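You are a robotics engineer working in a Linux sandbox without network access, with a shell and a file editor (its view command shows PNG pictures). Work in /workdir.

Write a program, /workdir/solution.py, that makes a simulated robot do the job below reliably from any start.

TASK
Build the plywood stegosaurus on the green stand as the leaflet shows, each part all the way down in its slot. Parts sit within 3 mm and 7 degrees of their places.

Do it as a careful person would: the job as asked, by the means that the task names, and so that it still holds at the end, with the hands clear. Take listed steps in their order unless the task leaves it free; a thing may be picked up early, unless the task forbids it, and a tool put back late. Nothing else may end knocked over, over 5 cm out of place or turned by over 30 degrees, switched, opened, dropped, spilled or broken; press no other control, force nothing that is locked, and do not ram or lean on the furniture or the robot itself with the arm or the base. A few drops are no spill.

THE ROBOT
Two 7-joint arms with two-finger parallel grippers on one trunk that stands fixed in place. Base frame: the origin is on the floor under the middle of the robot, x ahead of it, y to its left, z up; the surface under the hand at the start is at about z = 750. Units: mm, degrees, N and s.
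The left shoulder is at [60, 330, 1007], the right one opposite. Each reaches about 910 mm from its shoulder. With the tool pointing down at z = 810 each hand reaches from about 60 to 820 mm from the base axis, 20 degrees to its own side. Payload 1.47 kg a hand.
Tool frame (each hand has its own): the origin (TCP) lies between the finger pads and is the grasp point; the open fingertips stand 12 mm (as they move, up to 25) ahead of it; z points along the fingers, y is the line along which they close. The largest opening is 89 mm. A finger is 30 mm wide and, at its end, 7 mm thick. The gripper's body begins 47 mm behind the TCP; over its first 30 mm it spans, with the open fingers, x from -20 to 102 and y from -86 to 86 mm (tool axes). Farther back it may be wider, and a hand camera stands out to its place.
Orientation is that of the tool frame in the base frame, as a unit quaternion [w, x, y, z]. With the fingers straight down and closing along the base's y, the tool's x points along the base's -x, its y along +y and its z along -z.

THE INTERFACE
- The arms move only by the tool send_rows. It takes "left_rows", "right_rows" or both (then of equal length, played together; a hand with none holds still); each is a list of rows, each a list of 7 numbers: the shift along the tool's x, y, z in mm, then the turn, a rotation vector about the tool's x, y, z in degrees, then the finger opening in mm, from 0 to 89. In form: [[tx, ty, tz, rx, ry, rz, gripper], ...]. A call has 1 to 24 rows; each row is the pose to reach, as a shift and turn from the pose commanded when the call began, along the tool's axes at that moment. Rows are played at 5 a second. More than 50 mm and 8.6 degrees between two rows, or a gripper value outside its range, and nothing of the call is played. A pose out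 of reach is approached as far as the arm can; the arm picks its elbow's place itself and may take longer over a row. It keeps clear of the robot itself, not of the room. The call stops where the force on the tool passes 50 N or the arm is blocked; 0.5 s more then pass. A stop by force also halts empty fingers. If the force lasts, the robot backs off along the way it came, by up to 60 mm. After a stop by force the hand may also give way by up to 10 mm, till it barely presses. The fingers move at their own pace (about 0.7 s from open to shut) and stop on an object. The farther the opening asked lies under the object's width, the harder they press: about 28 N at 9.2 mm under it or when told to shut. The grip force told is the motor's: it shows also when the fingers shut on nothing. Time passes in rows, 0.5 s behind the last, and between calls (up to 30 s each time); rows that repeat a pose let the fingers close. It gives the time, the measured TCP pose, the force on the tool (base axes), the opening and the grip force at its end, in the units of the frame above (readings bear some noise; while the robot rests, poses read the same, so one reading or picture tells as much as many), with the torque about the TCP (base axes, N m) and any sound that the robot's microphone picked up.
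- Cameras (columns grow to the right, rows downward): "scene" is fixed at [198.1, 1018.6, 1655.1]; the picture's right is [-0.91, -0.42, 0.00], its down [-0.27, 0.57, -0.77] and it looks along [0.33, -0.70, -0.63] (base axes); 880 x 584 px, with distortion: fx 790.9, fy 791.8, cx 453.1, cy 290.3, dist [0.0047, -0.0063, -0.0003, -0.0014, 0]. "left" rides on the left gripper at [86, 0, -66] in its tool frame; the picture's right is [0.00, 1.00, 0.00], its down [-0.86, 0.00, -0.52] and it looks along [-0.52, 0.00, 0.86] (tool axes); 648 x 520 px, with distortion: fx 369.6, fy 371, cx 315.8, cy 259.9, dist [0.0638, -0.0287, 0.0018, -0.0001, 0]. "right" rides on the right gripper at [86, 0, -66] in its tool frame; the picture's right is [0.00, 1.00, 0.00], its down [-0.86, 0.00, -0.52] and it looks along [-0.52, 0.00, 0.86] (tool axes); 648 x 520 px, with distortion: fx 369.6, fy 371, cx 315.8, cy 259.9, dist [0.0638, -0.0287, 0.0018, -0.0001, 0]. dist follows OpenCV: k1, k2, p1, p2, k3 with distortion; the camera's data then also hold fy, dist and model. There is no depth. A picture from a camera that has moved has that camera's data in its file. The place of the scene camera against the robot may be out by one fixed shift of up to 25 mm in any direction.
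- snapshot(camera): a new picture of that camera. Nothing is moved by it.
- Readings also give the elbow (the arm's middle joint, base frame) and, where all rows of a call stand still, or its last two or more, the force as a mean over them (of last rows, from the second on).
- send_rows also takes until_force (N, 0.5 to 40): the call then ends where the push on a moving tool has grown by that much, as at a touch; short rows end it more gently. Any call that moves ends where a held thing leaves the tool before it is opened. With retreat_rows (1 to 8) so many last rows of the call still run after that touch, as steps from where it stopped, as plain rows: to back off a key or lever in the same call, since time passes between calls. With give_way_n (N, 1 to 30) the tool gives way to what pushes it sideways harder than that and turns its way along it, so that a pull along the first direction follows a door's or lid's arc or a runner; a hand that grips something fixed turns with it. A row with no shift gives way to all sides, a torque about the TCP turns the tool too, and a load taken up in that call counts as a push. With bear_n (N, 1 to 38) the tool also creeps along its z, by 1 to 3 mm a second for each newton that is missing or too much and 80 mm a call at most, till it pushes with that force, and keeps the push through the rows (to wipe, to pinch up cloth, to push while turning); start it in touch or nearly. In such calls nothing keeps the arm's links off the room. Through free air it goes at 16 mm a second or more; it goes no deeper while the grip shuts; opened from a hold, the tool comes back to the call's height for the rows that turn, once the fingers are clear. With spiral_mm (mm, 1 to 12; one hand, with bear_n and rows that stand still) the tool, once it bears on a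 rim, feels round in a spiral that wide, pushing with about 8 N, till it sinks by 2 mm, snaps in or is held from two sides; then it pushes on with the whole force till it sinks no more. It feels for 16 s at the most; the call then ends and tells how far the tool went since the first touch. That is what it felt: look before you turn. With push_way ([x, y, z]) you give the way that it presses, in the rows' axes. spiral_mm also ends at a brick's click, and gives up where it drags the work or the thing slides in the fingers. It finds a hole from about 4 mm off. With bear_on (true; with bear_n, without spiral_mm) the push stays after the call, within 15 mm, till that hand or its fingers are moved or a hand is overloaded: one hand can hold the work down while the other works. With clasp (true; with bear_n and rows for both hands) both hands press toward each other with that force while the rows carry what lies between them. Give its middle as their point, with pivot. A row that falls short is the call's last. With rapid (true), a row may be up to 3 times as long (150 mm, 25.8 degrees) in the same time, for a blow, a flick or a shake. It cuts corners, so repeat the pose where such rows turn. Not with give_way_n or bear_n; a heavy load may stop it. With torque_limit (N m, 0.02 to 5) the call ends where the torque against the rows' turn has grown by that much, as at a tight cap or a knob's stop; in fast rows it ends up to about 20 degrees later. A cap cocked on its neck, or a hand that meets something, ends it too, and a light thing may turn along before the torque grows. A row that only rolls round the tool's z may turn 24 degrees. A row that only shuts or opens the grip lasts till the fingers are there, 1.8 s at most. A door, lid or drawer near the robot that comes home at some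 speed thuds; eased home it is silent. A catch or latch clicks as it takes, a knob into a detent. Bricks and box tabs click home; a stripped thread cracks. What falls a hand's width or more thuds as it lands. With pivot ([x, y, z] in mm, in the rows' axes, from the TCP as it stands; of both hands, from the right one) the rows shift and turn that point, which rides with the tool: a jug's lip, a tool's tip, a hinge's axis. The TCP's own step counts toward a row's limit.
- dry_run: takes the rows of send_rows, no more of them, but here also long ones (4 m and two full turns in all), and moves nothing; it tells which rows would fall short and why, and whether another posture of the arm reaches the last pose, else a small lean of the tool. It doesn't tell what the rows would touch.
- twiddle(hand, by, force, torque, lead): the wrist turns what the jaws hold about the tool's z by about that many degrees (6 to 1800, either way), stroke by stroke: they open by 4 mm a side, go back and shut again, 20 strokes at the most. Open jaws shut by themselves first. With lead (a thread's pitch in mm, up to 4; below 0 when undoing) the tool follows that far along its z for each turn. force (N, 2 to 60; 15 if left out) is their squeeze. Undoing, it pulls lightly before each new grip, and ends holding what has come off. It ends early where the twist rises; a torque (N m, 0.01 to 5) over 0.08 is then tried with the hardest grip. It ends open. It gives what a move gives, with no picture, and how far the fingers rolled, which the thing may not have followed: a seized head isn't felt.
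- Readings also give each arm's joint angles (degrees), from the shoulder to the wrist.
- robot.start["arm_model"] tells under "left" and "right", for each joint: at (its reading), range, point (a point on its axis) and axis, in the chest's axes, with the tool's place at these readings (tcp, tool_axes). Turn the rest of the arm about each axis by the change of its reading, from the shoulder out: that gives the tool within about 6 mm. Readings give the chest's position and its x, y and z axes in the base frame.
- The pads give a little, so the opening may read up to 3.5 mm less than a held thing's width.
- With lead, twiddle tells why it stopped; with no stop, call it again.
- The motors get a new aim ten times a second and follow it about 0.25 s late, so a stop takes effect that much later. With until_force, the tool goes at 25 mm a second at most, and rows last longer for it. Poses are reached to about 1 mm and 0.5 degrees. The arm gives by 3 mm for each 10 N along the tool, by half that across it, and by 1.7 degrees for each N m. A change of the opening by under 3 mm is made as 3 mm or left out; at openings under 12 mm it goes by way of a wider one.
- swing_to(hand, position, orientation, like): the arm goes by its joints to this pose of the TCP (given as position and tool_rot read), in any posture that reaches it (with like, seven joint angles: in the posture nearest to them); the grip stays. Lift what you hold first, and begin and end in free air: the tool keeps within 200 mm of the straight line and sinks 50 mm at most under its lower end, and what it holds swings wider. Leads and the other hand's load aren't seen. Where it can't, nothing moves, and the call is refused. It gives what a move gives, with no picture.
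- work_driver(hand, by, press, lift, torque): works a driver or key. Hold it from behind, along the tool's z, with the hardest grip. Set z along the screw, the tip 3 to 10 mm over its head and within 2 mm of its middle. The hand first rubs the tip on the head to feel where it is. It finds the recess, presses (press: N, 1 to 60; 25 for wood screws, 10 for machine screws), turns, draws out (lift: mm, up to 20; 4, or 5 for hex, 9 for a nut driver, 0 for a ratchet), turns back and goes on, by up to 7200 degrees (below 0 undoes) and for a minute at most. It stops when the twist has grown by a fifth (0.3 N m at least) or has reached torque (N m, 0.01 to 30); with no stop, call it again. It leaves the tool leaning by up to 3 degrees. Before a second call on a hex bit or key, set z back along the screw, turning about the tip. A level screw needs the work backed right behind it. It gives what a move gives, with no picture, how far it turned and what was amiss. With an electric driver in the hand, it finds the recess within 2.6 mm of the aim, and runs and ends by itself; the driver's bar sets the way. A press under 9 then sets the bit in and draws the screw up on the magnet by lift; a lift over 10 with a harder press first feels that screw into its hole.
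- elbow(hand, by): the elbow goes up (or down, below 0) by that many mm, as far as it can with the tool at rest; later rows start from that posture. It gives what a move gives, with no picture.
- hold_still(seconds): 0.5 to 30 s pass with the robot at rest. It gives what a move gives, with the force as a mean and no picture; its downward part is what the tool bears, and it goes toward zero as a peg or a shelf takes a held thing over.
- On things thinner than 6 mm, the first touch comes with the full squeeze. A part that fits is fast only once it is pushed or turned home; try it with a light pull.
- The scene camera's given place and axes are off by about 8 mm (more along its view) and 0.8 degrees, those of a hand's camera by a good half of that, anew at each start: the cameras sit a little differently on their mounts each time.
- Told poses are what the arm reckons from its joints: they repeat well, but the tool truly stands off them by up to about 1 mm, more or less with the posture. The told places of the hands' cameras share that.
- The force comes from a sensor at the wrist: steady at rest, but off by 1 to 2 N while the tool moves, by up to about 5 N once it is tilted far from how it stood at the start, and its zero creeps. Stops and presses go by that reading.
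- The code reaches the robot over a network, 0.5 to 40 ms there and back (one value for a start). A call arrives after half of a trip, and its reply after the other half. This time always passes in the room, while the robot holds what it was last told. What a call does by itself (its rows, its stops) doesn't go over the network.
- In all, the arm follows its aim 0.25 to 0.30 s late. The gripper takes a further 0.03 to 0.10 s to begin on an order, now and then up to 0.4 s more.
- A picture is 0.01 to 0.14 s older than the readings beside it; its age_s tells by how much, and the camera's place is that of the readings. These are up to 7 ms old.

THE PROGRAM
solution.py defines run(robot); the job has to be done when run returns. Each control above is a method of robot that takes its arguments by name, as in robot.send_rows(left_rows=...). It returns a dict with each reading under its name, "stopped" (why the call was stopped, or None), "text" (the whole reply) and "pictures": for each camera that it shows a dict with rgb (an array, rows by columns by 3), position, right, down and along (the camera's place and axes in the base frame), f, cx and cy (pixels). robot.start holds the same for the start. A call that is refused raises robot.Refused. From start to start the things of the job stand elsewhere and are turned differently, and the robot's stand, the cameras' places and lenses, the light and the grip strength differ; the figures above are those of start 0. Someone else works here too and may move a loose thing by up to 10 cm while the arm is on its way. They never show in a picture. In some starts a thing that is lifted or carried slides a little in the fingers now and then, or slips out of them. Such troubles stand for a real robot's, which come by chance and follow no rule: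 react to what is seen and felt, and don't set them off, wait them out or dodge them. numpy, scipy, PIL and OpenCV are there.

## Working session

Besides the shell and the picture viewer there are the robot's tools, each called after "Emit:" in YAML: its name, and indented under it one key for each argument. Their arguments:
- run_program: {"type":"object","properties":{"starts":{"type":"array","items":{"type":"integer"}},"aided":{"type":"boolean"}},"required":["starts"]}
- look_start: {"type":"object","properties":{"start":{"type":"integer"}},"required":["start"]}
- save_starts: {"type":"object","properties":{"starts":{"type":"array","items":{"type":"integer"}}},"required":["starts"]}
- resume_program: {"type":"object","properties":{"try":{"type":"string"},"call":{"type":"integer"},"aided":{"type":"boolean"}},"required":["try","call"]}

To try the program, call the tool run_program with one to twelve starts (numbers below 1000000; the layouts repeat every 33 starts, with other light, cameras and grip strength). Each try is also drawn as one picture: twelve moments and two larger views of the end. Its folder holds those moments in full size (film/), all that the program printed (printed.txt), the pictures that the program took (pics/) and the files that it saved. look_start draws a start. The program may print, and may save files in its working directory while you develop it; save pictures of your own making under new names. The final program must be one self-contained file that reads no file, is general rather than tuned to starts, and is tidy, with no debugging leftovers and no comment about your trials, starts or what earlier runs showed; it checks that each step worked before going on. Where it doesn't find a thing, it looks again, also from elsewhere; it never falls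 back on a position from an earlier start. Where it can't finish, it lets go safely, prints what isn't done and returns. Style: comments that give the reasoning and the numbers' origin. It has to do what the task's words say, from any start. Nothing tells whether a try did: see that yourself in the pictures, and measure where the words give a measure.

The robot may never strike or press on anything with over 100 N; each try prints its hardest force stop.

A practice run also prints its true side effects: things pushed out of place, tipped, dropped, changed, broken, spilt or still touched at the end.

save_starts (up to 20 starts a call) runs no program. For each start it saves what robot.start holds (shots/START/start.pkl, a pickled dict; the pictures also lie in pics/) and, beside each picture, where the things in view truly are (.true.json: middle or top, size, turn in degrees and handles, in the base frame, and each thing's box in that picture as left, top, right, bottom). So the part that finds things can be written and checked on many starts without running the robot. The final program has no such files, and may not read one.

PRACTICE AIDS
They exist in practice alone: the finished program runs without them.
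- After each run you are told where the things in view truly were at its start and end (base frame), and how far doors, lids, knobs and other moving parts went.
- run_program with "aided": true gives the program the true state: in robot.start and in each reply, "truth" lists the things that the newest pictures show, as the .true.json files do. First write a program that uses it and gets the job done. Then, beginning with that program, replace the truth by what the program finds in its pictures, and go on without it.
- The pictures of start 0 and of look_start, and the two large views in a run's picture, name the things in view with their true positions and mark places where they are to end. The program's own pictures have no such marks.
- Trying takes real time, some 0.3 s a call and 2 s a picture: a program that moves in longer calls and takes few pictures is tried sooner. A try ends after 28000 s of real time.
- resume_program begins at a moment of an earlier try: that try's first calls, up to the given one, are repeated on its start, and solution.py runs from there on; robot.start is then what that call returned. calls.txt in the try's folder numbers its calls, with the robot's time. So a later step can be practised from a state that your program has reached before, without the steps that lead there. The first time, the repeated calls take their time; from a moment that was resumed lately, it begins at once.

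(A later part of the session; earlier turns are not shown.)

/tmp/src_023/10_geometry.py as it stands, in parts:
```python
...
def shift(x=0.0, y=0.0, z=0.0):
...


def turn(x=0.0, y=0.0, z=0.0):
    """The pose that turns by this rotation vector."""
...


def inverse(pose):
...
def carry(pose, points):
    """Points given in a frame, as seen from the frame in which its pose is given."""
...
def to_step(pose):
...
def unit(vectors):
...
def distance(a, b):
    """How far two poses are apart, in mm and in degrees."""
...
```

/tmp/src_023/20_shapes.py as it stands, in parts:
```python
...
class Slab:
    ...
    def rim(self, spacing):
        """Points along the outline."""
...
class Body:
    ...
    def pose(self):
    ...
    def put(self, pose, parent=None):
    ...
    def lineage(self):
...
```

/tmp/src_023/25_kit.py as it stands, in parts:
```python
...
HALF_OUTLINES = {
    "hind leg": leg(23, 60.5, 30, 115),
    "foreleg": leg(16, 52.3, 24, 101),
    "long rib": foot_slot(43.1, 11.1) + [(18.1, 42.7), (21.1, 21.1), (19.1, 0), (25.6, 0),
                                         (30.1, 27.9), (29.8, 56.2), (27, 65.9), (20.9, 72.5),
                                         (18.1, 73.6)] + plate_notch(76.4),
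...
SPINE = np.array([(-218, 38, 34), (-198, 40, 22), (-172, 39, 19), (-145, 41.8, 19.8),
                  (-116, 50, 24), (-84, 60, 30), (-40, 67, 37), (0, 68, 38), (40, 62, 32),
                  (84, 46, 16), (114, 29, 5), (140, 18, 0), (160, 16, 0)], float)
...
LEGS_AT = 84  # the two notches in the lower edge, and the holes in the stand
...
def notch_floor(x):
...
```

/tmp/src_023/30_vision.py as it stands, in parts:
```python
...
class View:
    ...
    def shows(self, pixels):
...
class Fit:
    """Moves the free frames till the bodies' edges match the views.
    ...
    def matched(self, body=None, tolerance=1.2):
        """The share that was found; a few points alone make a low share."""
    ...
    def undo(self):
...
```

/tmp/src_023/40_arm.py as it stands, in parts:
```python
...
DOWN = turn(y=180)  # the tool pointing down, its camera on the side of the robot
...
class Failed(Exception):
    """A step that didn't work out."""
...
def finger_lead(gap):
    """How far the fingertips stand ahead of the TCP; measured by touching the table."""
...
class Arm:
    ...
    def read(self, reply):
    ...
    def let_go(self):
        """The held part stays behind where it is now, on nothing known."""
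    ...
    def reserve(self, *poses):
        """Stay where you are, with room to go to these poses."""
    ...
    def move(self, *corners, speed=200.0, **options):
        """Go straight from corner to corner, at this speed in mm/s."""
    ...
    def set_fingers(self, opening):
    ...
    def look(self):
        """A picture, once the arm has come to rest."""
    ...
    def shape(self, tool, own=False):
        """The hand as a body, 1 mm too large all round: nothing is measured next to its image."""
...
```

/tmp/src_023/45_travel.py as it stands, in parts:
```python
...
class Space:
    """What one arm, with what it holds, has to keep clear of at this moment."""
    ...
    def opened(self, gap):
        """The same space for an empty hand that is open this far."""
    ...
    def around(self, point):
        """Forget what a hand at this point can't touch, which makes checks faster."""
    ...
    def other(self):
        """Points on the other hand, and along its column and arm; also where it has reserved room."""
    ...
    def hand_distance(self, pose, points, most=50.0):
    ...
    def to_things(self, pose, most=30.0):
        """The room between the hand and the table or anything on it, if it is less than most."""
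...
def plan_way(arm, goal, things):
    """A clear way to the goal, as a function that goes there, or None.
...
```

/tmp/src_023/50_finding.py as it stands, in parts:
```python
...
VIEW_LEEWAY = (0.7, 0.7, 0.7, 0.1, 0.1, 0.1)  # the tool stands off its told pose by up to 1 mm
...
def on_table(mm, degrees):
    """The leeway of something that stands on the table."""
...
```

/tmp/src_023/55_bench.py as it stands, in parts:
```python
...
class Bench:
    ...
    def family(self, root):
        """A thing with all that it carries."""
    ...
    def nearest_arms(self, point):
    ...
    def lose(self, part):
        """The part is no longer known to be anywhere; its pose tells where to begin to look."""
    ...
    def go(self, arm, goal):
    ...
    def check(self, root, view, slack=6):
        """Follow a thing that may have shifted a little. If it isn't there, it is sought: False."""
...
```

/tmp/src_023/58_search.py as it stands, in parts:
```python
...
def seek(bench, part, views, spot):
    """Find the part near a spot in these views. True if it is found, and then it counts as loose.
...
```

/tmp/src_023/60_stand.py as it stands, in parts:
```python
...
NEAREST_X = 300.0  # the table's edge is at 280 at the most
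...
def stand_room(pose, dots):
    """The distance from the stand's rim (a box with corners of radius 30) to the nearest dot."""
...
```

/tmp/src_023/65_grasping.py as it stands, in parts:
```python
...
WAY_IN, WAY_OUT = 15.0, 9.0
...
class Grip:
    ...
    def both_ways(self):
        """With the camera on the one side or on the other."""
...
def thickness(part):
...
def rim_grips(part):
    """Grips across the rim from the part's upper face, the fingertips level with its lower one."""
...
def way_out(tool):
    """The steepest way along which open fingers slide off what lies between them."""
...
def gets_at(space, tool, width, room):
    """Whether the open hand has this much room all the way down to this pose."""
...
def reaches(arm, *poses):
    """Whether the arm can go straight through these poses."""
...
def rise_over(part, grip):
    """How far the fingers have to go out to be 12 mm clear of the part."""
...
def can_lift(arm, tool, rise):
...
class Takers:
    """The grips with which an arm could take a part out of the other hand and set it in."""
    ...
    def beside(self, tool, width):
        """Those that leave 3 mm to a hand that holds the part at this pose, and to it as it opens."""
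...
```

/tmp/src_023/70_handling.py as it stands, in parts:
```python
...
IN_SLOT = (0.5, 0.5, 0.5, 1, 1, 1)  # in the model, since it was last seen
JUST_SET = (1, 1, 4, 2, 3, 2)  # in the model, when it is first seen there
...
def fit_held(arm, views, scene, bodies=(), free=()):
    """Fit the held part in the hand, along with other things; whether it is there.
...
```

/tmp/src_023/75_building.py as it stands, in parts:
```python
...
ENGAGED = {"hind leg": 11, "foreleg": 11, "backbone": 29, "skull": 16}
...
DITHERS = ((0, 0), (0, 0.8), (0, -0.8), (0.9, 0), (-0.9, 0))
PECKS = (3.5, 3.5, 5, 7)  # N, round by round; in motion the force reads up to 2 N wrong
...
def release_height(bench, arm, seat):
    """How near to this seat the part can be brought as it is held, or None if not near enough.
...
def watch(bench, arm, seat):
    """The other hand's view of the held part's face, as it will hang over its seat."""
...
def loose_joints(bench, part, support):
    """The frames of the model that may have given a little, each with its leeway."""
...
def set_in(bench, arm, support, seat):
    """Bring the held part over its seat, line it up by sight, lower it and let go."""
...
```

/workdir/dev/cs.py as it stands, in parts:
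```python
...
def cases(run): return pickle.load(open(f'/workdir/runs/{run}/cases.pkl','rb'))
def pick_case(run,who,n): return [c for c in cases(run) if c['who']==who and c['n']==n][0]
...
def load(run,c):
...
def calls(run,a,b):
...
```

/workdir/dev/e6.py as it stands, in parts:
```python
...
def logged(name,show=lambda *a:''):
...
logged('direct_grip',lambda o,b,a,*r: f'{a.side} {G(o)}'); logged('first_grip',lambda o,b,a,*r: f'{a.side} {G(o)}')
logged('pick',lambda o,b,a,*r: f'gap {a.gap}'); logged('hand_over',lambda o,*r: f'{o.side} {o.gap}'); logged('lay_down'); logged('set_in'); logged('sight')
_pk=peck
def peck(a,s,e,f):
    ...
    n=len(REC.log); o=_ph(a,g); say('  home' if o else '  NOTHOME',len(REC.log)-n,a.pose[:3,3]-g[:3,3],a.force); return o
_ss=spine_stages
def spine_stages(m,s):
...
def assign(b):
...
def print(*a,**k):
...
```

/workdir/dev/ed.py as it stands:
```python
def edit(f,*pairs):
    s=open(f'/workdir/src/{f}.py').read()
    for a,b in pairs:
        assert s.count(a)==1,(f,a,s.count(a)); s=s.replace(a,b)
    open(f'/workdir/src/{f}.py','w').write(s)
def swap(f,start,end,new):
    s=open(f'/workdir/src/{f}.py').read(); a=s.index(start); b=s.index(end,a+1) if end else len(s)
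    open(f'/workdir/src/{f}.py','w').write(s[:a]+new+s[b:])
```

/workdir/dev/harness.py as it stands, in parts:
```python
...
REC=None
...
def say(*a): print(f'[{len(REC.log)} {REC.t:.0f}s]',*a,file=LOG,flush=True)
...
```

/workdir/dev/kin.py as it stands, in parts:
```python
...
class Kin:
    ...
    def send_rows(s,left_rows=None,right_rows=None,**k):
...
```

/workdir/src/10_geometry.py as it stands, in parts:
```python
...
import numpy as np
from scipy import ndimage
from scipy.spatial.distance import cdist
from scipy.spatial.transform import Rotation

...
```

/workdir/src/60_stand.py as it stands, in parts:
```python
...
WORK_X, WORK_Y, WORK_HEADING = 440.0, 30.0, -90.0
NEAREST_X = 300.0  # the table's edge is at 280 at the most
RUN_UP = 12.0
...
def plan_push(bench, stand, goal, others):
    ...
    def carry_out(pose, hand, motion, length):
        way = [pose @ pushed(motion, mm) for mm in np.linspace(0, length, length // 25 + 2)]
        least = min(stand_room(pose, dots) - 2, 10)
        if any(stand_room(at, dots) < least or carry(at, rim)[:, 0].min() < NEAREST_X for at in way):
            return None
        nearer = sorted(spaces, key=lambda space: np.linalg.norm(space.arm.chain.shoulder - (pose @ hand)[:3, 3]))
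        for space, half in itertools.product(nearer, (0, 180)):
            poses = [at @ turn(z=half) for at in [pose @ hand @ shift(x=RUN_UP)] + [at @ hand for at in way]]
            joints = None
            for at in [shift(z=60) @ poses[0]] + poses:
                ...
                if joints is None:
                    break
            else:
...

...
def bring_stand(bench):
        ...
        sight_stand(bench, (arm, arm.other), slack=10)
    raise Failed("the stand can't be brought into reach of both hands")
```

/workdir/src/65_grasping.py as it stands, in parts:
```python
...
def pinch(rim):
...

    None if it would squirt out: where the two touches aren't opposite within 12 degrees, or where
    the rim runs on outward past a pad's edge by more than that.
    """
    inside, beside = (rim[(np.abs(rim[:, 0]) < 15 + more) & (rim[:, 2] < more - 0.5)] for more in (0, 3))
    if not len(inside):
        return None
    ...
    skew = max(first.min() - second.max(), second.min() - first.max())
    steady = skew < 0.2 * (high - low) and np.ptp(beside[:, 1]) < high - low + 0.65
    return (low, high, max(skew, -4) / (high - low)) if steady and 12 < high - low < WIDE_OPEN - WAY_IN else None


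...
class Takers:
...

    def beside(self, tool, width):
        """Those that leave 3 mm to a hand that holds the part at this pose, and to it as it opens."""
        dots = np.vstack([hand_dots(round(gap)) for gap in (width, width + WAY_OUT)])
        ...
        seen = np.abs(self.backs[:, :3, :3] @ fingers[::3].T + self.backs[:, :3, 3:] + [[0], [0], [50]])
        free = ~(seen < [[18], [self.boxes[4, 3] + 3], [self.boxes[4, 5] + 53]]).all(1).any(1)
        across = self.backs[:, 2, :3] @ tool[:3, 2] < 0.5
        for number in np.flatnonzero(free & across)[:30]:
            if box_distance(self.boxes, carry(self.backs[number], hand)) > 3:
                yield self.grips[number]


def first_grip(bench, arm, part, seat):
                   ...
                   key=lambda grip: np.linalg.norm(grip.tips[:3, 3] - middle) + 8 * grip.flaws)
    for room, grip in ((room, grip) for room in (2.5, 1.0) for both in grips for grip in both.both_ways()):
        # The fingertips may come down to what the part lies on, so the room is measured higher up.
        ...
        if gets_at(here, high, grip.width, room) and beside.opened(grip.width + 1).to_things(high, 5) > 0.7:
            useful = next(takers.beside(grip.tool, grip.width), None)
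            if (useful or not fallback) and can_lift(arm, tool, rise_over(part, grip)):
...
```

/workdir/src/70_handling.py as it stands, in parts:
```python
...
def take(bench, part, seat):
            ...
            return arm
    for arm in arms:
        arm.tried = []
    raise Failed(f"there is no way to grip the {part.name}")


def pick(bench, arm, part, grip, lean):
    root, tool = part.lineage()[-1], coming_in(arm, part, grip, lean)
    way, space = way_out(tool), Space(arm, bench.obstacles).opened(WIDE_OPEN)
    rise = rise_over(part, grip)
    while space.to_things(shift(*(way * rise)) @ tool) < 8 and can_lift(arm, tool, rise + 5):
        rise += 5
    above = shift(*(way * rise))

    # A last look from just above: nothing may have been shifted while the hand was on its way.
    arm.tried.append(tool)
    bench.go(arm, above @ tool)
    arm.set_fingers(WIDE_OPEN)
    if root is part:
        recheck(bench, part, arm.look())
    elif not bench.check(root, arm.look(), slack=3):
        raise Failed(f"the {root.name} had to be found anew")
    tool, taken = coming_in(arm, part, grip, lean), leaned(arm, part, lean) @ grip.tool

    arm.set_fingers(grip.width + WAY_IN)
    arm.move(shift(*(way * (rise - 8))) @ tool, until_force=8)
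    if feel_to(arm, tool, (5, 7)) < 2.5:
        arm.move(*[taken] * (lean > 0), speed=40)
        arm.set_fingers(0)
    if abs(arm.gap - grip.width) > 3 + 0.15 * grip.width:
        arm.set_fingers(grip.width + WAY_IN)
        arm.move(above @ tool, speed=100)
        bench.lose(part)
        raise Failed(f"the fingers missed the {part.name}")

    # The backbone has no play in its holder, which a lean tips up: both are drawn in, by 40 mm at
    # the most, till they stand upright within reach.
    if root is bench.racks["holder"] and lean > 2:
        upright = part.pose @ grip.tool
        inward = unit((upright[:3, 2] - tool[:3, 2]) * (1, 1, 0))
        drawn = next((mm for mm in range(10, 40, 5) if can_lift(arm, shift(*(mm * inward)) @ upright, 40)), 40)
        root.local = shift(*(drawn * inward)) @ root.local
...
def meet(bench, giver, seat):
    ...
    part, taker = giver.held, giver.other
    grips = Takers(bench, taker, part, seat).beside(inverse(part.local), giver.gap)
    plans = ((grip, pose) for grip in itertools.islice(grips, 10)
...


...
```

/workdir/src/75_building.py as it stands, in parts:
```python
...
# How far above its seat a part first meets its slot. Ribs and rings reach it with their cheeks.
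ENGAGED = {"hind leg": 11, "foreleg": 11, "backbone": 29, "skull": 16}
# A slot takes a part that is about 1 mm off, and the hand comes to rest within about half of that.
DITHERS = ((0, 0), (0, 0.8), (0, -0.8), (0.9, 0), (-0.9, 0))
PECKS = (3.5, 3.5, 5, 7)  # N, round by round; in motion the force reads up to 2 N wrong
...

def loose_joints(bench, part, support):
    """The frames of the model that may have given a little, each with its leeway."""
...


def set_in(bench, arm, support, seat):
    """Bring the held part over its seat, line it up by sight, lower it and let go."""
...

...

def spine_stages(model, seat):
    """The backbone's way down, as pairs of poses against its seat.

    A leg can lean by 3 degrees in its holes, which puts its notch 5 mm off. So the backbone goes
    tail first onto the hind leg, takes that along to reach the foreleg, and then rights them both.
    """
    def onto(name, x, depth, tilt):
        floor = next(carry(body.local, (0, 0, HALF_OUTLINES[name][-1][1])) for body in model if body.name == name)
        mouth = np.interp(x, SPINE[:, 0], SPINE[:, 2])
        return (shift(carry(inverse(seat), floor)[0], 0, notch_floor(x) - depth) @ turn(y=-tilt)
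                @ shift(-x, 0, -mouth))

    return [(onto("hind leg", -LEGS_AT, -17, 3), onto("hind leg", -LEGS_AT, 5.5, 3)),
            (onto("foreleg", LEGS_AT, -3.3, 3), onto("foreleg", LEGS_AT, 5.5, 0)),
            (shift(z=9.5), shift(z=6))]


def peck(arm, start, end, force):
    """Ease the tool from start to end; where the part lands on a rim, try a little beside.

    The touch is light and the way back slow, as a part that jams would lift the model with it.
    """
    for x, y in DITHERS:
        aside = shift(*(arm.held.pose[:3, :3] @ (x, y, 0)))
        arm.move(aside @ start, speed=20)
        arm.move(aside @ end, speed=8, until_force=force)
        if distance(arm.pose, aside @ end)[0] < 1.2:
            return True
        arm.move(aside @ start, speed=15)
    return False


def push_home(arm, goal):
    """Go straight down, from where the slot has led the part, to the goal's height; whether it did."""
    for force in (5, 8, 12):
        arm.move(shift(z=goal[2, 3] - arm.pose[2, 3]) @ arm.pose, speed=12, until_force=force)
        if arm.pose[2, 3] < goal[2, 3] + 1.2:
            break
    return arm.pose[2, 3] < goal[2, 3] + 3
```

View /workdir/pics/a.png

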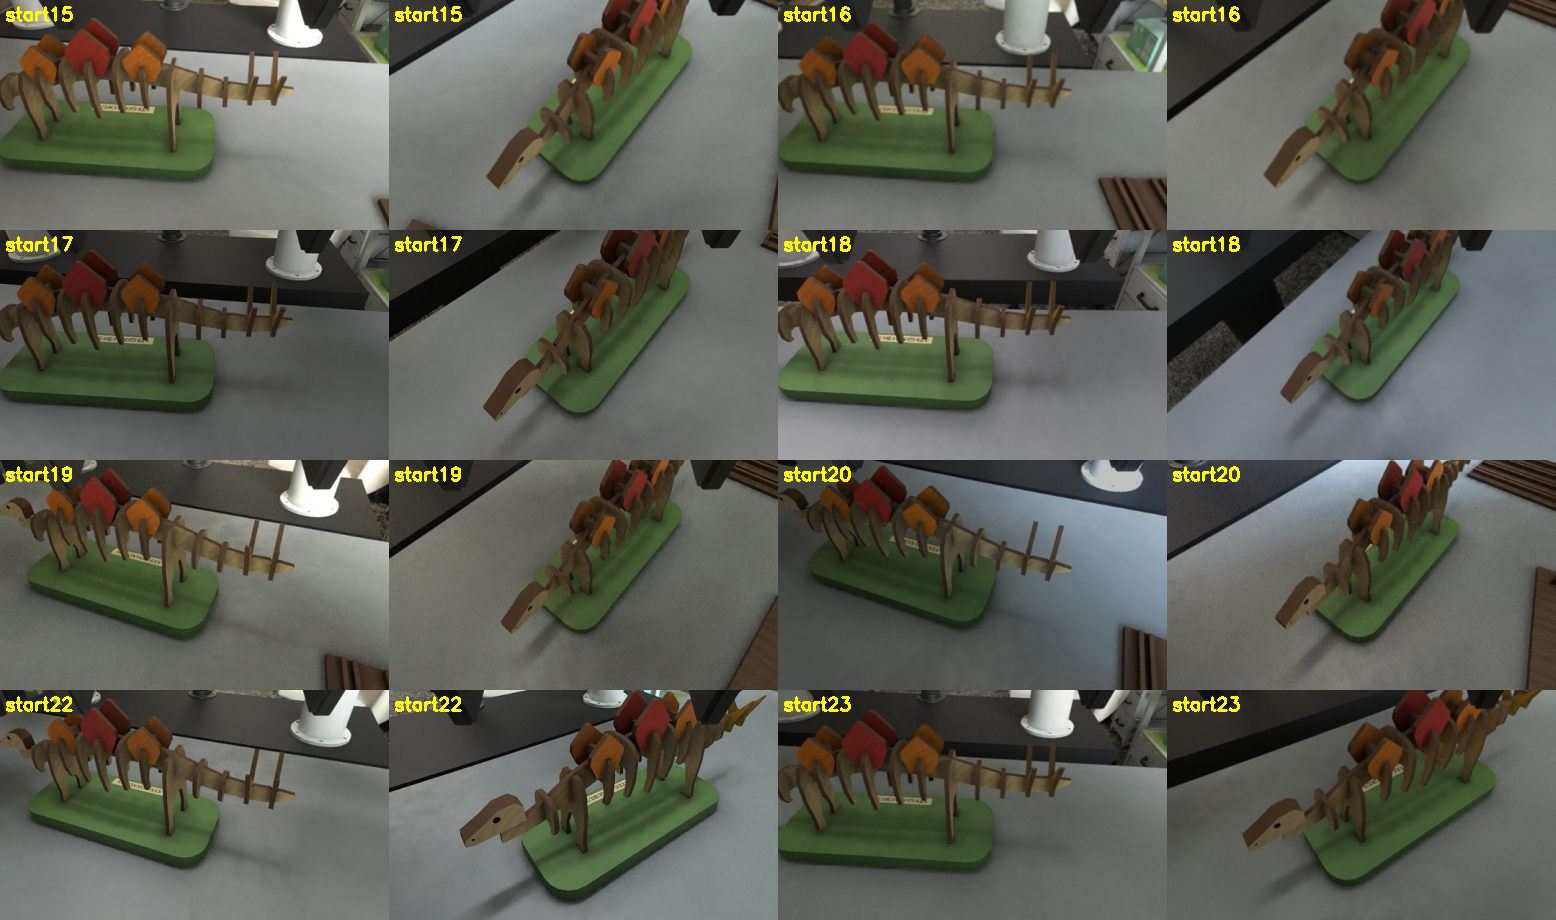

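```bash
cd /workdir && python3 -c "
import cv2
im=cv2.imread('runs/023_start23/film.png'); print(im.shape); h=im.shape[0]; cv2.imwrite('pics/a.png',im[int(h*0.55):])"; grep -h INSPECT runs/023_start2[34]/log.txt
```

```text
(1000, 1280, 3)
[1104 1559s] INSPECT 0.4/0.3 0.8/0.1 0.6/0.2 0.1/1.7 0.7/0.2 0.2/0.2 1.3/1.0 0.9/0.8 0.3/0.3 0.3/0.4 0.2/0.5 0.4/0.4 0.1/0.1 0.5/2.5 0.2/1.5 0.3/1.0 0.3/0.6 0.5/0.8 0.5/0.7 0.6/4.0
[968 1337s] INSPECT 0.4/0.1 0.5/0.2 0.3/0.3 0.6/0.6 0.7/0.2 0.4/0.2 1.5/0.6 1.0/1.8 0.2/0.3 0.2/0.3 0.3/0.3 0.3/0.2 0.5/0.2 0.4/1.4 0.5/0.8 0.3/0.3 0.5/0.7 0.6/1.7 0.6/1.6 0.6/3.7
```

View /workdir/pics/a.png

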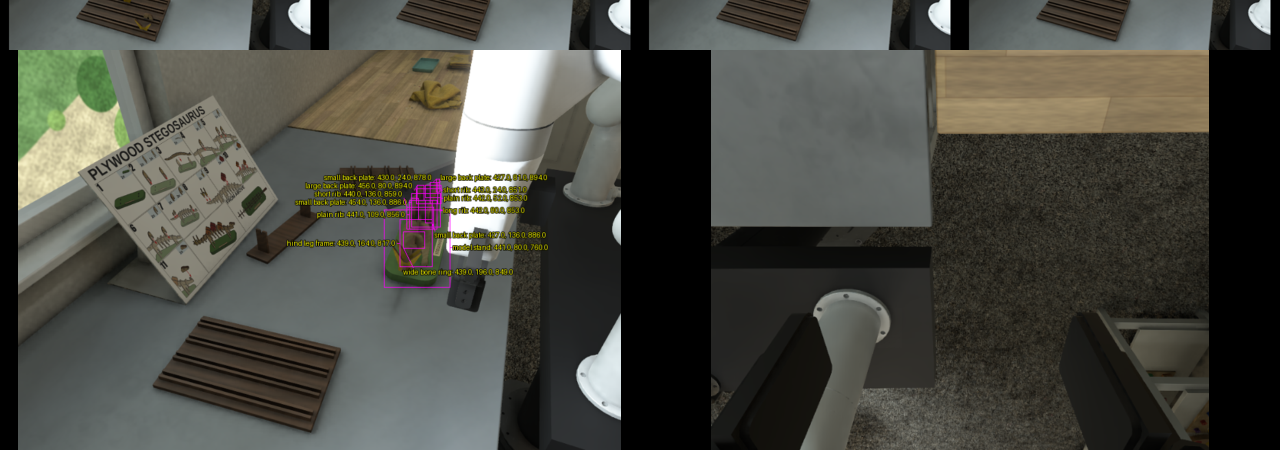

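```bash
cd /workdir && grep "home" runs/023_start24/log.txt | tail -1; cat > /tmp/t.py <<'E'
exec(open('/workdir/dev/cs.py').read())
calls('023_start24',936,946)
E
python3 /tmp/t.py | cut -c1-120; cat > solution.py <<'E'
def run(robot):
    s=robot.start; print(s['right_position'],s['right_tool_rot'],s['right_finger_gap'],s['right_contact_force'])
    for k in range(6):
        o=robot.send_rows(right_rows=[[0,0,0.5*(i+1),0,0,0,0] for i in range(2)]+[[0,0,1,0,0,0,0]]*3)
        print(o['right_position'],o['right_contact_force'],o['stopped'])
        if abs(o['right_contact_force'][2])>12: break
E
```

```text
[939 1301s]   home 1 [-0.31 -0.11 -0.06] [-0.3 -0.1  0.9]
936 send_ r 4  [411.6, -104.7, 887.7] 15.6 [-0.6, -0.2, -0.8] 
937 send_ r 1  [410.2, -105.6, 889.1] 15.6 [-0.5, -0.4, -0.4] 
938 send_ r 9 3.5 [410.7, -105.8, 876.1] 15.6 [-0.1, 0.0, -0.5] 
939 send_ r 3 5 [410.8, -105.7, 869.8] 15.6 [-0.3, -0.1, 0.9] 
941 snap left
943 snap right
944 send_ r 1  [410.4, -105.8, 869.5] 24.8 [-0.3, -0.3, -0.3] 
945 send_ r 3  [410.2, -105.7, 914.4] 24.8 [-0.2, -0.3, -0.5] 
```

Emit:
resume_program:
  try: "023_start24"
  call: 939

```text
start 24: the program ran to its end; ended at 1310 s after 6 calls; force stops 0; side effects: dino skull is still touched; picture: runs/024_start24/film.png
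truly, at the start (base frame, mm): model stand middle [491.0, 106.0, 760.0], turned -43.0 degrees; hind leg frame middle [666.0, 526.0, 815.0], turned 3.0 degrees; foreleg frame middle [671.0, 446.0, 808.0], turned 3.0 degrees; short rib middle [489.0, 395.0, 787.0], turned 3.0 degrees; small back plate middle [585.0, -146.0, 779.0], turned -87.0 degrees; small back plate middle [639.0, -223.0, 779.0], turned -87.0 degrees; plain rib middle [574.0, 520.0, 790.0], turned 3.0 degrees; long rib middle [669.0, 486.0, 796.0], turned 3.0 degrees; large back plate middle [589.0, -226.0, 784.0], turned -87.0 degrees; large back plate middle [685.0, -141.0, 784.0], turned -87.0 degrees; plain rib middle [673.0, 406.0, 790.0], turned 3.0 degrees; short rib middle [577.0, 481.0, 787.0], turned 3.0 degrees; small back plate middle [635.0, -143.0, 779.0], turned -87.0 degrees; small back plate middle [689.0, -221.0, 779.0], turned -87.0 degrees; wide bone ring middle [487.0, 435.0, 777.0], turned 3.0 degrees; wide bone ring middle [581.0, 401.0, 777.0], turned 3.0 degrees
truly, at the end (base frame, mm): model stand middle [412.0, 47.0, 760.0], turned -90.0 degrees; hind leg frame middle [411.0, 130.0, 818.0], turned 0.0 degrees; foreleg frame middle [411.0, -38.0, 810.0], turned 0.0 degrees; short rib middle [411.0, -11.0, 853.0], turned 0.0 degrees; small back plate middle [398.0, 99.0, 897.0], turned -90.0 degrees; small back plate middle [426.0, 98.0, 896.0], turned -91.0 degrees; plain rib middle [411.0, 73.0, 864.0], turned 0.0 degrees; long rib middle [411.0, 45.0, 859.0], turned 0.0 degrees; large back plate middle [398.0, 42.0, 900.0], turned -90.0 degrees; large back plate middle [426.0, 42.0, 899.0], turned -90.0 degrees; plain rib middle [411.0, 17.0, 857.0], turned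 0.0 degrees; short rib middle [411.0, 100.0, 869.0], turned -1.0 degrees; small back plate middle [398.0, -13.0, 880.0], turned -90.0 degrees; small back plate middle [426.0, -12.0, 880.0], turned -90.0 degrees; wide bone ring middle [411.0, 161.0, 864.0], turned 0.0 degrees; wide bone ring middle [411.0, -67.0, 827.0], turned 0.0 degrees
[411.0, -105.7, 869.9] [0.002, 0.708, -0.706, -0.001] 15.6 [-0.3, -0.1, 0.9]
[410.9, -105.7, 869.4] [-0.4, -0.3, 1.3] None
[410.9, -105.6, 868.1] [0.0, -0.5, 1.6] None
[411.1, -105.4, 867.2] [-0.2, -0.6, 1.5] None
[410.8, -105.6, 866.5] [-0.1, -0.7, 1.9] None
[411.1, -106.2, 865.5] [0.0, -0.8, 2.7] None
[411.6, -106.0, 865.1] [-0.2, -1.0, 3.5] None
```

```bash
cd /workdir
cat > /tmp/e.py <<'E'
exec(open('/workdir/dev/ed.py').read())
edit('60_stand',('NEAREST_X = 300.0  # the table\'s edge is at 280 at the most','NEAREST_X = 310.0  # the table\'s edge is at 280 at the most'),
('''        least = min(stand_room(pose, dots) - 2, 10)
        if any(stand_room(at, dots) < least or carry(at, rim)[:, 0].min() < NEAREST_X for at in way):
            return None
''','''        # Neither other things nor the table's edge may come too near, or nearer than they are.
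        rooms = np.array([(stand_room(at, dots) - 10, carry(at, rim)[:, 0].min() - NEAREST_X) for at in way])
        if (rooms < np.minimum(rooms[0] - 2, 0)).any():
            return None
'''),
('''    raise Failed("the stand can't be brought into reach of both hands")
''','''    if apart > 100 or askew > 20:
        raise Failed("the stand can't be brought into reach of both hands")
'''))
swap('75_building','def loose_joints(',None,'''def spine_stages(model, seat):
    """The backbone's way down, as pairs of poses against its seat.

    A leg can lean by 3 degrees in its holes, which puts its notch 5 mm off. So the backbone goes
    tail first onto the hind leg, takes that along to reach the foreleg, and then rights them both.
    """
    def onto(name, x, depth, tilt):
        leg = next(body for body in model if body.name == name)
        floor = carry(inverse(seat) @ leg.local, (0, 0, HALF_OUTLINES[name][-1][1]))
        mouth = np.interp(x, SPINE[:, 0], SPINE[:, 2])
        return shift(floor[0], 0, notch_floor(x) - depth) @ turn(y=-tilt) @ shift(-x, 0, -mouth)

    return [(onto("hind leg", -LEGS_AT, -17, 3), onto("hind leg", -LEGS_AT, 5.5, 3)),
            (onto("foreleg", LEGS_AT, -3.3, 3), onto("foreleg", LEGS_AT, 5.5, 0)),
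            (shift(z=9.5), shift(z=CAUGHT))]


class Fitting:
    """One try at setting the held part in its seat on a support."""

    def __init__(self, bench, arm, support, seat):
        self.bench, self.arm, self.part, self.support, self.seat = bench, arm, arm.held, support, seat
        self.model, self.engaged = bench.family(bench.stand), ENGAGED.get(arm.held.name, 27)
        self.error = np.eye(4)  # where the arm is told to be, against where it is seen to be
        joints = self.model[1:] if self.part.name == "backbone" else support.lineage()[:-1]
        self.loose = {bench.stand: on_table(2, 0.5), **dict.fromkeys(joints, IN_SLOT)}

    @property
    def goal(self):
        return self.support.pose @ self.seat

    def tool_for(self, pose):
        """Where to send the tool to have the part in this pose against its seat."""
        return self.error @ self.goal @ pose @ inverse(self.part.local)

    def over(self, height):
        return self.tool_for(shift(z=height))

    def carry_out(self):
        """Bring the part over its seat, line it up by sight, lower it and let go."""
        arm, hover = self.arm, self.engaged + 4
        top = max(carry(body.pose, body.corners)[:, 2].max() for body in self.model)
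        clear = max(top - self.goal[2, 3], self.engaged) + 15
        self.bench.go(arm, self.over(clear))
        arm.reserve(self.over(0), self.over(clear / 2), self.over(clear + 60))
        self.measure(watch(self.bench, arm, self.goal))
        arm.move(self.over(clear))
        arm.move(self.over(hover), speed=100)
        for force in PECKS:
            self.measure(arm.other.look(), arm.look())
            if distance(arm.pose, self.over(hover))[0] < 2.5 and self.lower(force):
                return self.release()
            arm.move(self.over(hover), speed=20)
        arm.move(self.over(clear), speed=100)
        raise Failed(f"the {self.part.name} doesn't go into its slot")

    def measure(self, *views):
        """Fit the model and the held part to these views; the holding hand's own one comes last."""
        if not self.bench.check(self.bench.stand, views[0], slack=4):
            raise Failed("the stand had to be found anew")
        if not fit_held(self.arm, views, self.bench.things, self.model, self.loose):
            raise Failed(f"the {self.part.name} doesn't show in the hand")
        self.height = release_height(self.bench, self.arm, self.goal)
        if self.height is None:
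            raise Failed(f"the {self.part.name} has slid too far in the fingers")
        if views[-1].mount is self.arm.mount:
            self.error = views[-1].told @ inverse(views[-1].tool.local)

    def lower(self, force):
        """Whether the part goes down to its seat, and is then seen to be there."""
        arm, stages = self.arm, [(shift(z=self.engaged + 3), shift(z=CAUGHT))]
        if self.part.name == "backbone":
            stages = spine_stages(self.model, self.seat)
        if not all(self.peck(start, end, force) for start, end in stages):
            return False
        level = self.over(self.height)[2, 3]
        for push in (5, 8, 12):  # straight down from where the slot has led it
            arm.move(shift(z=level - arm.pose[2, 3]) @ arm.pose, speed=12, until_force=push)
            if arm.pose[2, 3] < level + 1.2:
                break
        self.measure(arm.other.look(), arm.look())
        return arm.pose[2, 3] < level + 3 and distance(inverse(self.error) @ self.part.pose, self.goal)[0] < 7

    def peck(self, start, end, force):
        """Ease the part from one pose to the other; where it lands on a rim, try a little beside.

        The touch is light and the way back slow, as a part that jams would lift the model with it.
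        """
        for aside in DITHERS:
            first, last = (self.tool_for(shift(*aside) @ pose) for pose in (start, end))
            self.arm.move(first, speed=20)
            through = self.arm.move(last, speed=8, until_force=force) or self.arm.pose[2, 3] < last[2, 3] + 1
            if through and not self.tipped():
                return True
            self.arm.move(first, speed=15)
        return False

    def tipped(self):
        """Beyond the legs, 0.5 N on a rim tips the backbone. That can't be felt, but it shows."""
        if self.support.name != "backbone" or abs(self.seat[0, 3]) < LEGS_AT:
            return False
        view, before = self.arm.other.look(), self.goal
        fit = Fit([view], self.model, self.bench.things, {view.tool: VIEW_LEEWAY, self.support: (3, 1, 5, 1, 3, 1)},
                  (12, 6, 3, 2))
        dip = before[2, 3] - self.goal[2, 3]
        fit.undo()
        return dip > 1.5

    def release(self):
        """Let go, draw back, and measure where the part has come to rest."""
        arm, part = self.arm, self.part
        arm.let_go().put(self.goal, self.support)
        arm.tried, arm.other.tried = [], []
        arm.set_fingers(thickness(part) + WAY_OUT)
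        arm.move(shift(z=45) @ arm.pose, speed=80)
        views = [arm.other.look(), arm.look()]
        free = {**self.loose, **{view.tool: VIEW_LEEWAY for view in views}, part: JUST_SET}
        if Fit(views, self.model + [part], self.bench.things, free, (10, 6, 3, 2)).matched(part) < 0.35:
            self.bench.lose(part)
            raise Failed(f"the {part.name} isn't in its slot")
''')
edit('75_building',('''"skull": 16}
''','''"skull": 16}
CAUGHT = 6  # this near to its seat, any part is at least 3 mm into its slot both ways
'''))
edit('80_run',('set_in(bench, arm, support, seat)','Fitting(bench, arm, support, seat).carry_out()'))
edit('65_grasping',('''    def beside(self, tool, width):
        """Those that leave 3 mm to a hand that holds the part at this pose, and to it as it opens."""''','''    def beside(self, tool, width, room):
        """Those that leave this room to a hand that holds the part at this pose, also as it opens."""'''),
('free = ~(seen < [[18], [self.boxes[4, 3] + 3], [self.boxes[4, 5] + 53]]).all(1).any(1)','free = ~(seen < np.c_[[15, self.boxes[4, 3], self.boxes[4, 5] + 50]] + room).all(1).any(1)'),
('carry(self.backs[number], hand)) > 3:','carry(self.backs[number], hand)) > room:'),
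('takers.beside(grip.tool, grip.width), None','takers.beside(grip.tool, grip.width, 4), None'))
edit('70_handling',('beside(inverse(part.local), giver.gap)','beside(inverse(part.local), giver.gap, 2.5)'))
s=open('/workdir/dev/e6.py').read()
a=s.index("_pk=peck"); b=s.index('_ss=spine_stages')
s=s[:a]+'''_pk=Fitting.peck
def _peck(S,s,e,f):
    a=S.arm; n=len(REC.log); o=_pk(S,s,e,f); L=[l for l in REC.log[n:] if l[1].get('until_force')]
    if len(L)>1 or not o: say('  PECK',a.held.name,o,f,['%.1f'%(l[2][a.side+'_position'][2]-S.tool_for(e)[2,3]) for l in L])
    return o
Fitting.peck=_peck
_lo=Fitting.lower
def _lower(S,f):
    o=_lo(S,f); say('  home' if o else '  NOTHOME',to_step(inverse(S.goal)@inverse(S.error)@S.part.pose),S.arm.force); return o
Fitting.lower=_lower
_un=Fit.undo
def _undo(s):
    import sys
    f=sys._getframe(1)
    if f.f_code.co_name=='tipped': say('  dip %.1f'%f.f_locals['dip'])
    _un(s)
Fit.undo=_undo
'''+s[b:]
s=s.replace(" logged('set_in');","")
open('/workdir/dev/e6.py','w').write(s)
E
python3 /tmp/e.py; cat > /tmp/t.py <<'E'
exec(open('/workdir/dev/cs.py').read())
run='023_start22'
c=pick_case(run,'recheck',569); b,views,A=load(run,c); part=A['bodies'][0]
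steps=assign(b); _,sup,seat=[s for s in steps if s[0] is part][0]; seat=sup.pose@seat
arm=b.arms['right']; T=Takers(b,arm.other,part,seat); print(len(T.grips),sorted({(round(g.tips[0,3]),round(g.tips[2,3]),round(np.degrees(np.arcsin(g.tips[0,2])))) for g in T.grips}))
for g in rim_grips(part):
    r=[max([r for r in (2.5,3,4,5,7) if next(T.beside(h.tool,h.width,r),None)],default=0) for h in g.both_ways()]
    if max(r)>0: print(g.tips[:3,3].round(),g.tips[:3,0],'w%.0f fl %.1f'%(g.width,g.flaws),r)
E
OMP_NUM_THREADS=1 python3 /tmp/t.py | sed 's/  */ /g' | head -40
```

```text
584 [(-26, 26, 20), (-26, 26, 40), (-26, 28, 0), (-26, 28, 20), (-26, 28, 40), (-26, 30, 0), (-26, 30, 20), (-26, 30, 40), (-26, 32, 0), (-26, 32, 20), (-26, 32, 40), (-26, 34, 0), (-26, 34, 20), (-26, 34, 40), (-26, 36, 0), (-26, 36, 20), (-26, 38, 0), (-26, 38, 20), (-26, 40, 0), (-26, 42, -20), (-26, 44, -20), (-26, 46, -20), (-23, 26, 20), (-23, 26, 40), (-23, 28, 0), (-23, 28, 20), (-23, 28, 40), (-23, 30, 0), (-23, 30, 20), (-23, 30, 40), (-23, 32, 0), (-23, 32, 20), (-23, 32, 40), (-23, 34, 0), (-23, 34, 20), (-23, 34, 40), (-23, 36, 0), (-23, 36, 20), (-23, 36, 40), (-23, 38, 0), (-23, 38, 20), (-23, 38, 40), (-23, 40, 0), (-23, 40, 20), (-23, 42, 0), (-23, 44, 0), (-20, 26, 20), (-20, 26, 40), (-20, 28, 0), (-20, 28, 20), (-20, 28, 40), (-20, 30, 0), (-20, 30, 20), (-20, 30, 40), (-20, 32, 0), (-20, 32, 20), (-20, 32, 40), (-20, 34, 0), (-20, 34, 20), (-20, 34, 40), (-20, 36, 0), (-20, 36, 20), (-20, 36, 40), (-20, 38, 0), (-20, 38, 20), (-20, 38, 40), (-20, 40, 0), (-20, 40, 20), (-20, 40, 40), (-20, 42, 0), (-20, 42, 20), (-20, 44, 0), (-20, 46, 0), (20, 26, -40), (20, 26, -20), (20, 28, -40), (20, 28, -20), (20, 28, 0), (20, 30, -40), (20, 30, -20), (20, 30, 0), (20, 32, -40), (20, 32, -20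), (20, 32, 0), (20, 34, -40), (20, 34, -20), (20, 34, 0), (20, 36, -40), (20, 36, -20), (20, 36, 0), (20, 38, -40), (20, 38, -20), (20, 38, 0), (20, 40, -40), (20, 40, -20), (20, 40, 0), (20, 42, -20), (20, 42, 0), (20, 44, 0), (20, 46, 0), (23, 26, -40), (23, 26, -20), (23, 28, -40), (23, 28, -20), (23, 28, 0), (23, 30, -40), (23, 30, -20), (23, 30, 0), (23, 32, -40), (23, 32, -20), (23, 32, 0), (23, 34, -40), (23, 34, -20), (23, 34, 0), (23, 36, -40), (23, 36, -20), (23, 36, 0), (23, 38, -40), (23, 38, -20), (23, 38, 0), (23, 40, -20), (23, 40, 0), (23, 42, 0), (23, 44, 0), (26, 26, -40), (26, 26, -20), (26, 28, -40), (26, 28, -20), (26, 28, 0), (26, 30, -40), (26, 30, -20), (26, 30, 0), (26, 32, -40), (26, 32, -20), (26, 32, 0), (26, 34, -40), (26, 34, -20), (26, 34, 0), (26, 36, -20), (26, 36, 0), (26, 38, -20), (26, 38, 0), (26, 40, 0), (26, 42, 20), (26, 44, 20), (26, 46, 20)]
[-32. 2. 27.] [1. 0. 0.] w55 fl 2.0 [7, 7]
[-23. 2. 29.] [1. 0. 0.] w58 fl 2.9 [7, 7]
[-20. 2. 29.] [1. 0. 0.] w58 fl 2.9 [7, 7]
[-17. 2. 29.] [1. 0. 0.] w58 fl 2.9 [7, 7]
[-14. 2. 29.] [1. 0. 0.] w58 fl 3.4 [7, 7]
[-11. 2. 29.] [1. 0. 0.] w58 fl 3.4 [7, 7]
[-8. 2. 29.] [1. 0. 0.] w58 fl 3.4 [7, 7]
[-5. 2. 29.] [1. 0. 0.] w58 fl 3.4 [7, 7]
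[-2. 2. 29.] [1. 0. 0.] w58 fl 3.4 [7, 7]
[ 1. 2. 29.] [1. 0. 0.] w58 fl 3.4 [7, 7]
[ 4. 2. 29.] [1. 0. 0.] w58 fl 3.4 [7, 7]
[ 7. 2. 29.] [1. 0. 0.] w58 fl 3.4 [7, 7]
[10. 2. 29.] [1. 0. 0.] w58 fl 3.4 [7, 7]
[13. 2. 29.] [1. 0. 0.] w58 fl 3.4 [7, 7]
[16. 2. 29.] [1. 0. 0.] w58 fl 3.3 [7, 7]
[19. 2. 29.] [1. 0. 0.] w58 fl 2.9 [7, 7]
[22. 2. 29.] [1. 0. 0.] w58 fl 2.9 [7, 7]
[31. 2. 27.] [1. 0. 0.] w55 fl 1.7 [7, 7]
[-22. 2. 32.] [ 0.97 0. -0.26] w62 fl 2.8 [7, 7]
[-19. 2. 32.] [ 0.97 0. -0.26] w63 fl 3.2 [7, 7]
[-16. 2. 31.] [ 0.97 0. -0.26] w63 fl 3.7 [7, 7]
[ 2. 2. 27.] [ 0.97 0. -0.26] w64 fl 4.0 [7, 7]
[-17. 2. 35.] [ 0.87 0. -0.5 ] w66 fl 2.3 [7, 7]
[-11. 2. 33.] [ 0.87 0. -0.5 ] w67 fl 3.0 [7, 7]
[-9. 2. 31.] [ 0.87 0. -0.5 ] w67 fl 3.0 [7, 7]
[-6. 2. 30.] [ 0.87 0. -0.5 ] w67 fl 3.0 [7, 7]
[-4. 2. 28.] [ 0.87 0. -0.5 ] w67 fl 3.0 [7, 7]
[-1. 2. 27.] [ 0.87 0. -0.5 ] w67 fl 3.0 [7, 7]
[ 2. 2. 25.] [ 0.87 0. -0.5 ] w67 fl 3.0 [7, 7]
[ 4. 2. 24.] [ 0.87 0. -0.5 ] w67 fl 3.0 [7, 7]
[ 7. 2. 22.] [ 0.87 0. -0.5 ] w67 fl 3.0 [7, 7]
[-9. 2. 34.] [ 0.71 0. -0.71] w66 fl 3.1 [7, 7]
[-7. 2. 32.] [ 0.71 0. -0.71] w67 fl 3.2 [7, 7]
[-4. 2. 30.] [ 0.71 0. -0.71] w67 fl 3.2 [7, 7]
[-2. 2. 28.] [ 0.71 0. -0.71] w67 fl 3.2 [7, 7]
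[-0. 2. 26.] [ 0.71 0. -0.71] w67 fl 3.2 [7, 7]
[ 2. 2. 24.] [ 0.71 0. -0.71] w67 fl 3.2 [7, 7]
[ 4. 2. 22.] [ 0.71 0. -0.71] w67 fl 3.2 [7, 7]
[ 6. 2. 19.] [ 0.71 0. -0.71] w66 fl 2.9 [7, 7]
```

```bash
cd /workdir && export OMP_NUM_THREADS=1 && cat > /tmp/e.py <<'E'
exec(open('/workdir/dev/ed.py').read())
edit('65_grasping',('''    inside, beside = (rim[(np.abs(rim[:, 0]) < 15 + more) & (rim[:, 2] < more - 0.5)] for more in (0, 3))
''','''    inside, beside = (rim[(np.abs(rim[:, 0]) < half) & (rim[:, 2] < front)] for half, front in ((13, -0.5), (17, 2)))
'''),('high - low + 0.65','high - low + 0.85'),
('''    the rim runs on outward past a pad's edge by more than that.
''','''    the rim runs outward by more than that within 2 mm of a pad's edge.
'''))
swap('65_grasping','    for room, grip in ((room, grip) for room',None,'''    for (room, spare), both in itertools.product(((2.5, 6), (2.5, 3.5), (1.0, 3.5)), grips):
        for grip in both.both_ways():
            # The fingertips may come down to what the part lies on, so the room is measured higher up.
            tool = part.pose @ grip.tool
            high = shift(*(way_out(tool) * (room + 0.5))) @ tool
            if gets_at(here, high, grip.width, room) and beside.opened(grip.width + 1).to_things(high, 5) > 0.7:
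                useful = next(takers.beside(grip.tool, grip.width, spare), None)
                if (useful or not fallback) and can_lift(arm, tool, rise_over(part, grip)):
                    if useful:
                        return grip, 0
                    fallback = grip, 0
    return fallback
''')
edit('70_handling',('''    for arm in arms:
        arm.tried = []
    raise Failed(f"there is no way to grip the {part.name}")
''','''    for arm in arms:
        arm.tried = []
    if part.parent is None:
        nudge(bench, part)
    raise Failed(f"there was no way to grip the {part.name}")


def drags(bench, part):
    """Level shifts that take a loose part further into the open and into reach, the best first."""
    dots = carry(part.pose, part.dots)
    crowd = np.vstack([carry(body.pose, body.dots) for body in bench.obstacles if body is not part])
    crowd = KDTree(crowd[crowd[:, 2] > dots[:, 2].min() + 2])  # what it lies on isn't in its way
    overhead = KDTree(crowd.data[:, :2])
    rated = []
    for bearing, length in itertools.product(range(0, 360, 20), (40, 70)):
        way = length * turn(z=bearing)[:3, 0]
        end = part.middle + way
        knocks = sum((crowd.query(dots + share * way)[0] < 2).sum() for share in np.linspace(0.1, 1, 10))
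        room = np.minimum(overhead.query((dots + way)[:, :2])[0], 40).mean()
        far = min(np.hypot(*(end - arm.chain.shoulder)[:2]) for arm in bench.arms.values())
        if end[0] > NEAREST_X + 30:
            rated.append((knocks / 5 - room + max(far - 650, 0) / 2 + length / 20, way))
    return [way for _, way in sorted(rated, key=lambda each: each[0])]


def nudge(bench, part):
    """Drag a part that can't be gripped into the open, with the shut fingers pressed on it."""
    dots = carry(part.pose, part.dots)
    others = [body for body in bench.obstacles if body is not part]
    for way, arm in itertools.product(drags(bench, part)[:10], bench.nearest_arms(part.middle)):
        whole, rest = (Space(arm, things).around(part.middle).opened(0) for things in ([part], others))
        spots = dots[np.argsort(-dots[:, 2] - (dots @ unit(way)) / 20)][:120:12]
        for lean, spot, bearing in itertools.product((0, 25, 50), spots, range(0, 360, 45)):
            tool = turn(z=bearing) @ turn(y=lean) @ DOWN
            lowest = carry(tool, [(x, 0, finger_lead(0)) for x in (-15, 15)])
            tool = shift(*(spot - lowest[lowest[:, 2].argmin()] * (lean > 0, lean > 0, 1) - 4 * unit(way))) @ tool
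            path = [tool @ shift(z=-60), tool @ shift(z=-30), tool, shift(*(way / 2)) @ tool, shift(*way) @ tool]
            if (whole.hand_distance(path[0], whole.dots) > 10 and whole.hand_distance(tool, whole.dots) > -1
                    and all(rest.to_things(pose, 5) > 2 for pose in path) and reaches(arm, *path)):
                arm.set_fingers(0)
                if travel(arm, lambda: path[:1], bench.obstacles):
                    arm.move(tool @ shift(z=-8), speed=25, until_force=4)
                    arm.move(shift(z=-2) @ tool, speed=8, until_force=4)
                    arm.move(shift(*way) @ arm.pose, speed=25, until_force=10)
                    part.local = shift(*(arm.pose[:2, 3] - tool[:2, 3])) @ part.local
                    arm.move(arm.pose @ shift(z=-60), speed=60)
                    return
'''))
edit('10_geometry',('from scipy import ndimage\n','from scipy import ndimage\nfrom scipy.spatial import KDTree\n'))
E
python3 /tmp/e.py; cat > /tmp/t.py <<'E'
exec(open('/workdir/dev/cs.py').read())
import re
for st in (9,13,8):
    run=f'020_start{st}'; L=open(f'/workdir/runs/{run}/log.txt').read()
    ns=[int(m) for m in re.findall(r'\[(\d+) \d+s\] TROUBLE there is no way',L)]; print(run,ns)
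    n=ns[0]; C=cases(run); i=max(i for i,c in enumerate(C) if c['who']=='seek' and c['n']<=n and c['args']['part']==[c for c in C if c['who']=='seek' and c['n']==n][0]['args']['part'])
    b,views,A=load(run,C[i]); part=A['part']; print(seek(b,part,views,A['spot']),part.name,part.middle,part.pose[:3,1])
    pickle.dump((C[i],part.local),open(f'/tmp/nudge{st}.pkl','wb'))
    t=time.time(); print([w[:2].round() for w in drags(b,part)[:4]])
    def travel(arm,goals,things):
        import sys; f=sys._getframe(1).f_locals; print('  ->',arm.side,f['way'],f['lean'],f['bearing'],f['spot'],bool(plan_way(arm,goals()[0],things)),'%.1fs'%(time.time()-t)); raise Failed()
    for a in b.arms.values(): a.opening=0; a.gap=0
    try: nudge(b,part); print('  none %.1fs'%(time.time()-t))
    except Failed: pass
E
python3 /tmp/t.py
```

```text
020_start9 [466, 490, 514, 538]
True plain rib [417.29  68.19 772.78] [-0. -0.  1.]
[array([-70.,   0.]), array([-66.,  24.]), array([-66., -24.]), array([70.,  0.])]
  -> left [-70.   0.   0.] 50 180 [389.08  81.68 775.27] True 0.6s
020_start13 [1299, 1323, 1347, 1371]
True spikes [458.64 222.34 752.51] [-0.  0.  1.]
[array([66., 24.]), array([70.,  0.]), array([54., 45.]), array([ 66., -24.])]
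  -> left [65.78 23.94  0.  ] 50 45 [477.07 242.   755.  ] True 0.4s
020_start8 [908]
True short rib [860.33 298.15 779.14] [0.02 1.   0.  ]
[array([-70.,   0.]), array([-66.,  24.]), array([-54.,  45.]), array([-40.,   0.])]
  -> left [-70.   0.   0.] 50 135 [840.28 300.9  809.41] True 0.6s
```

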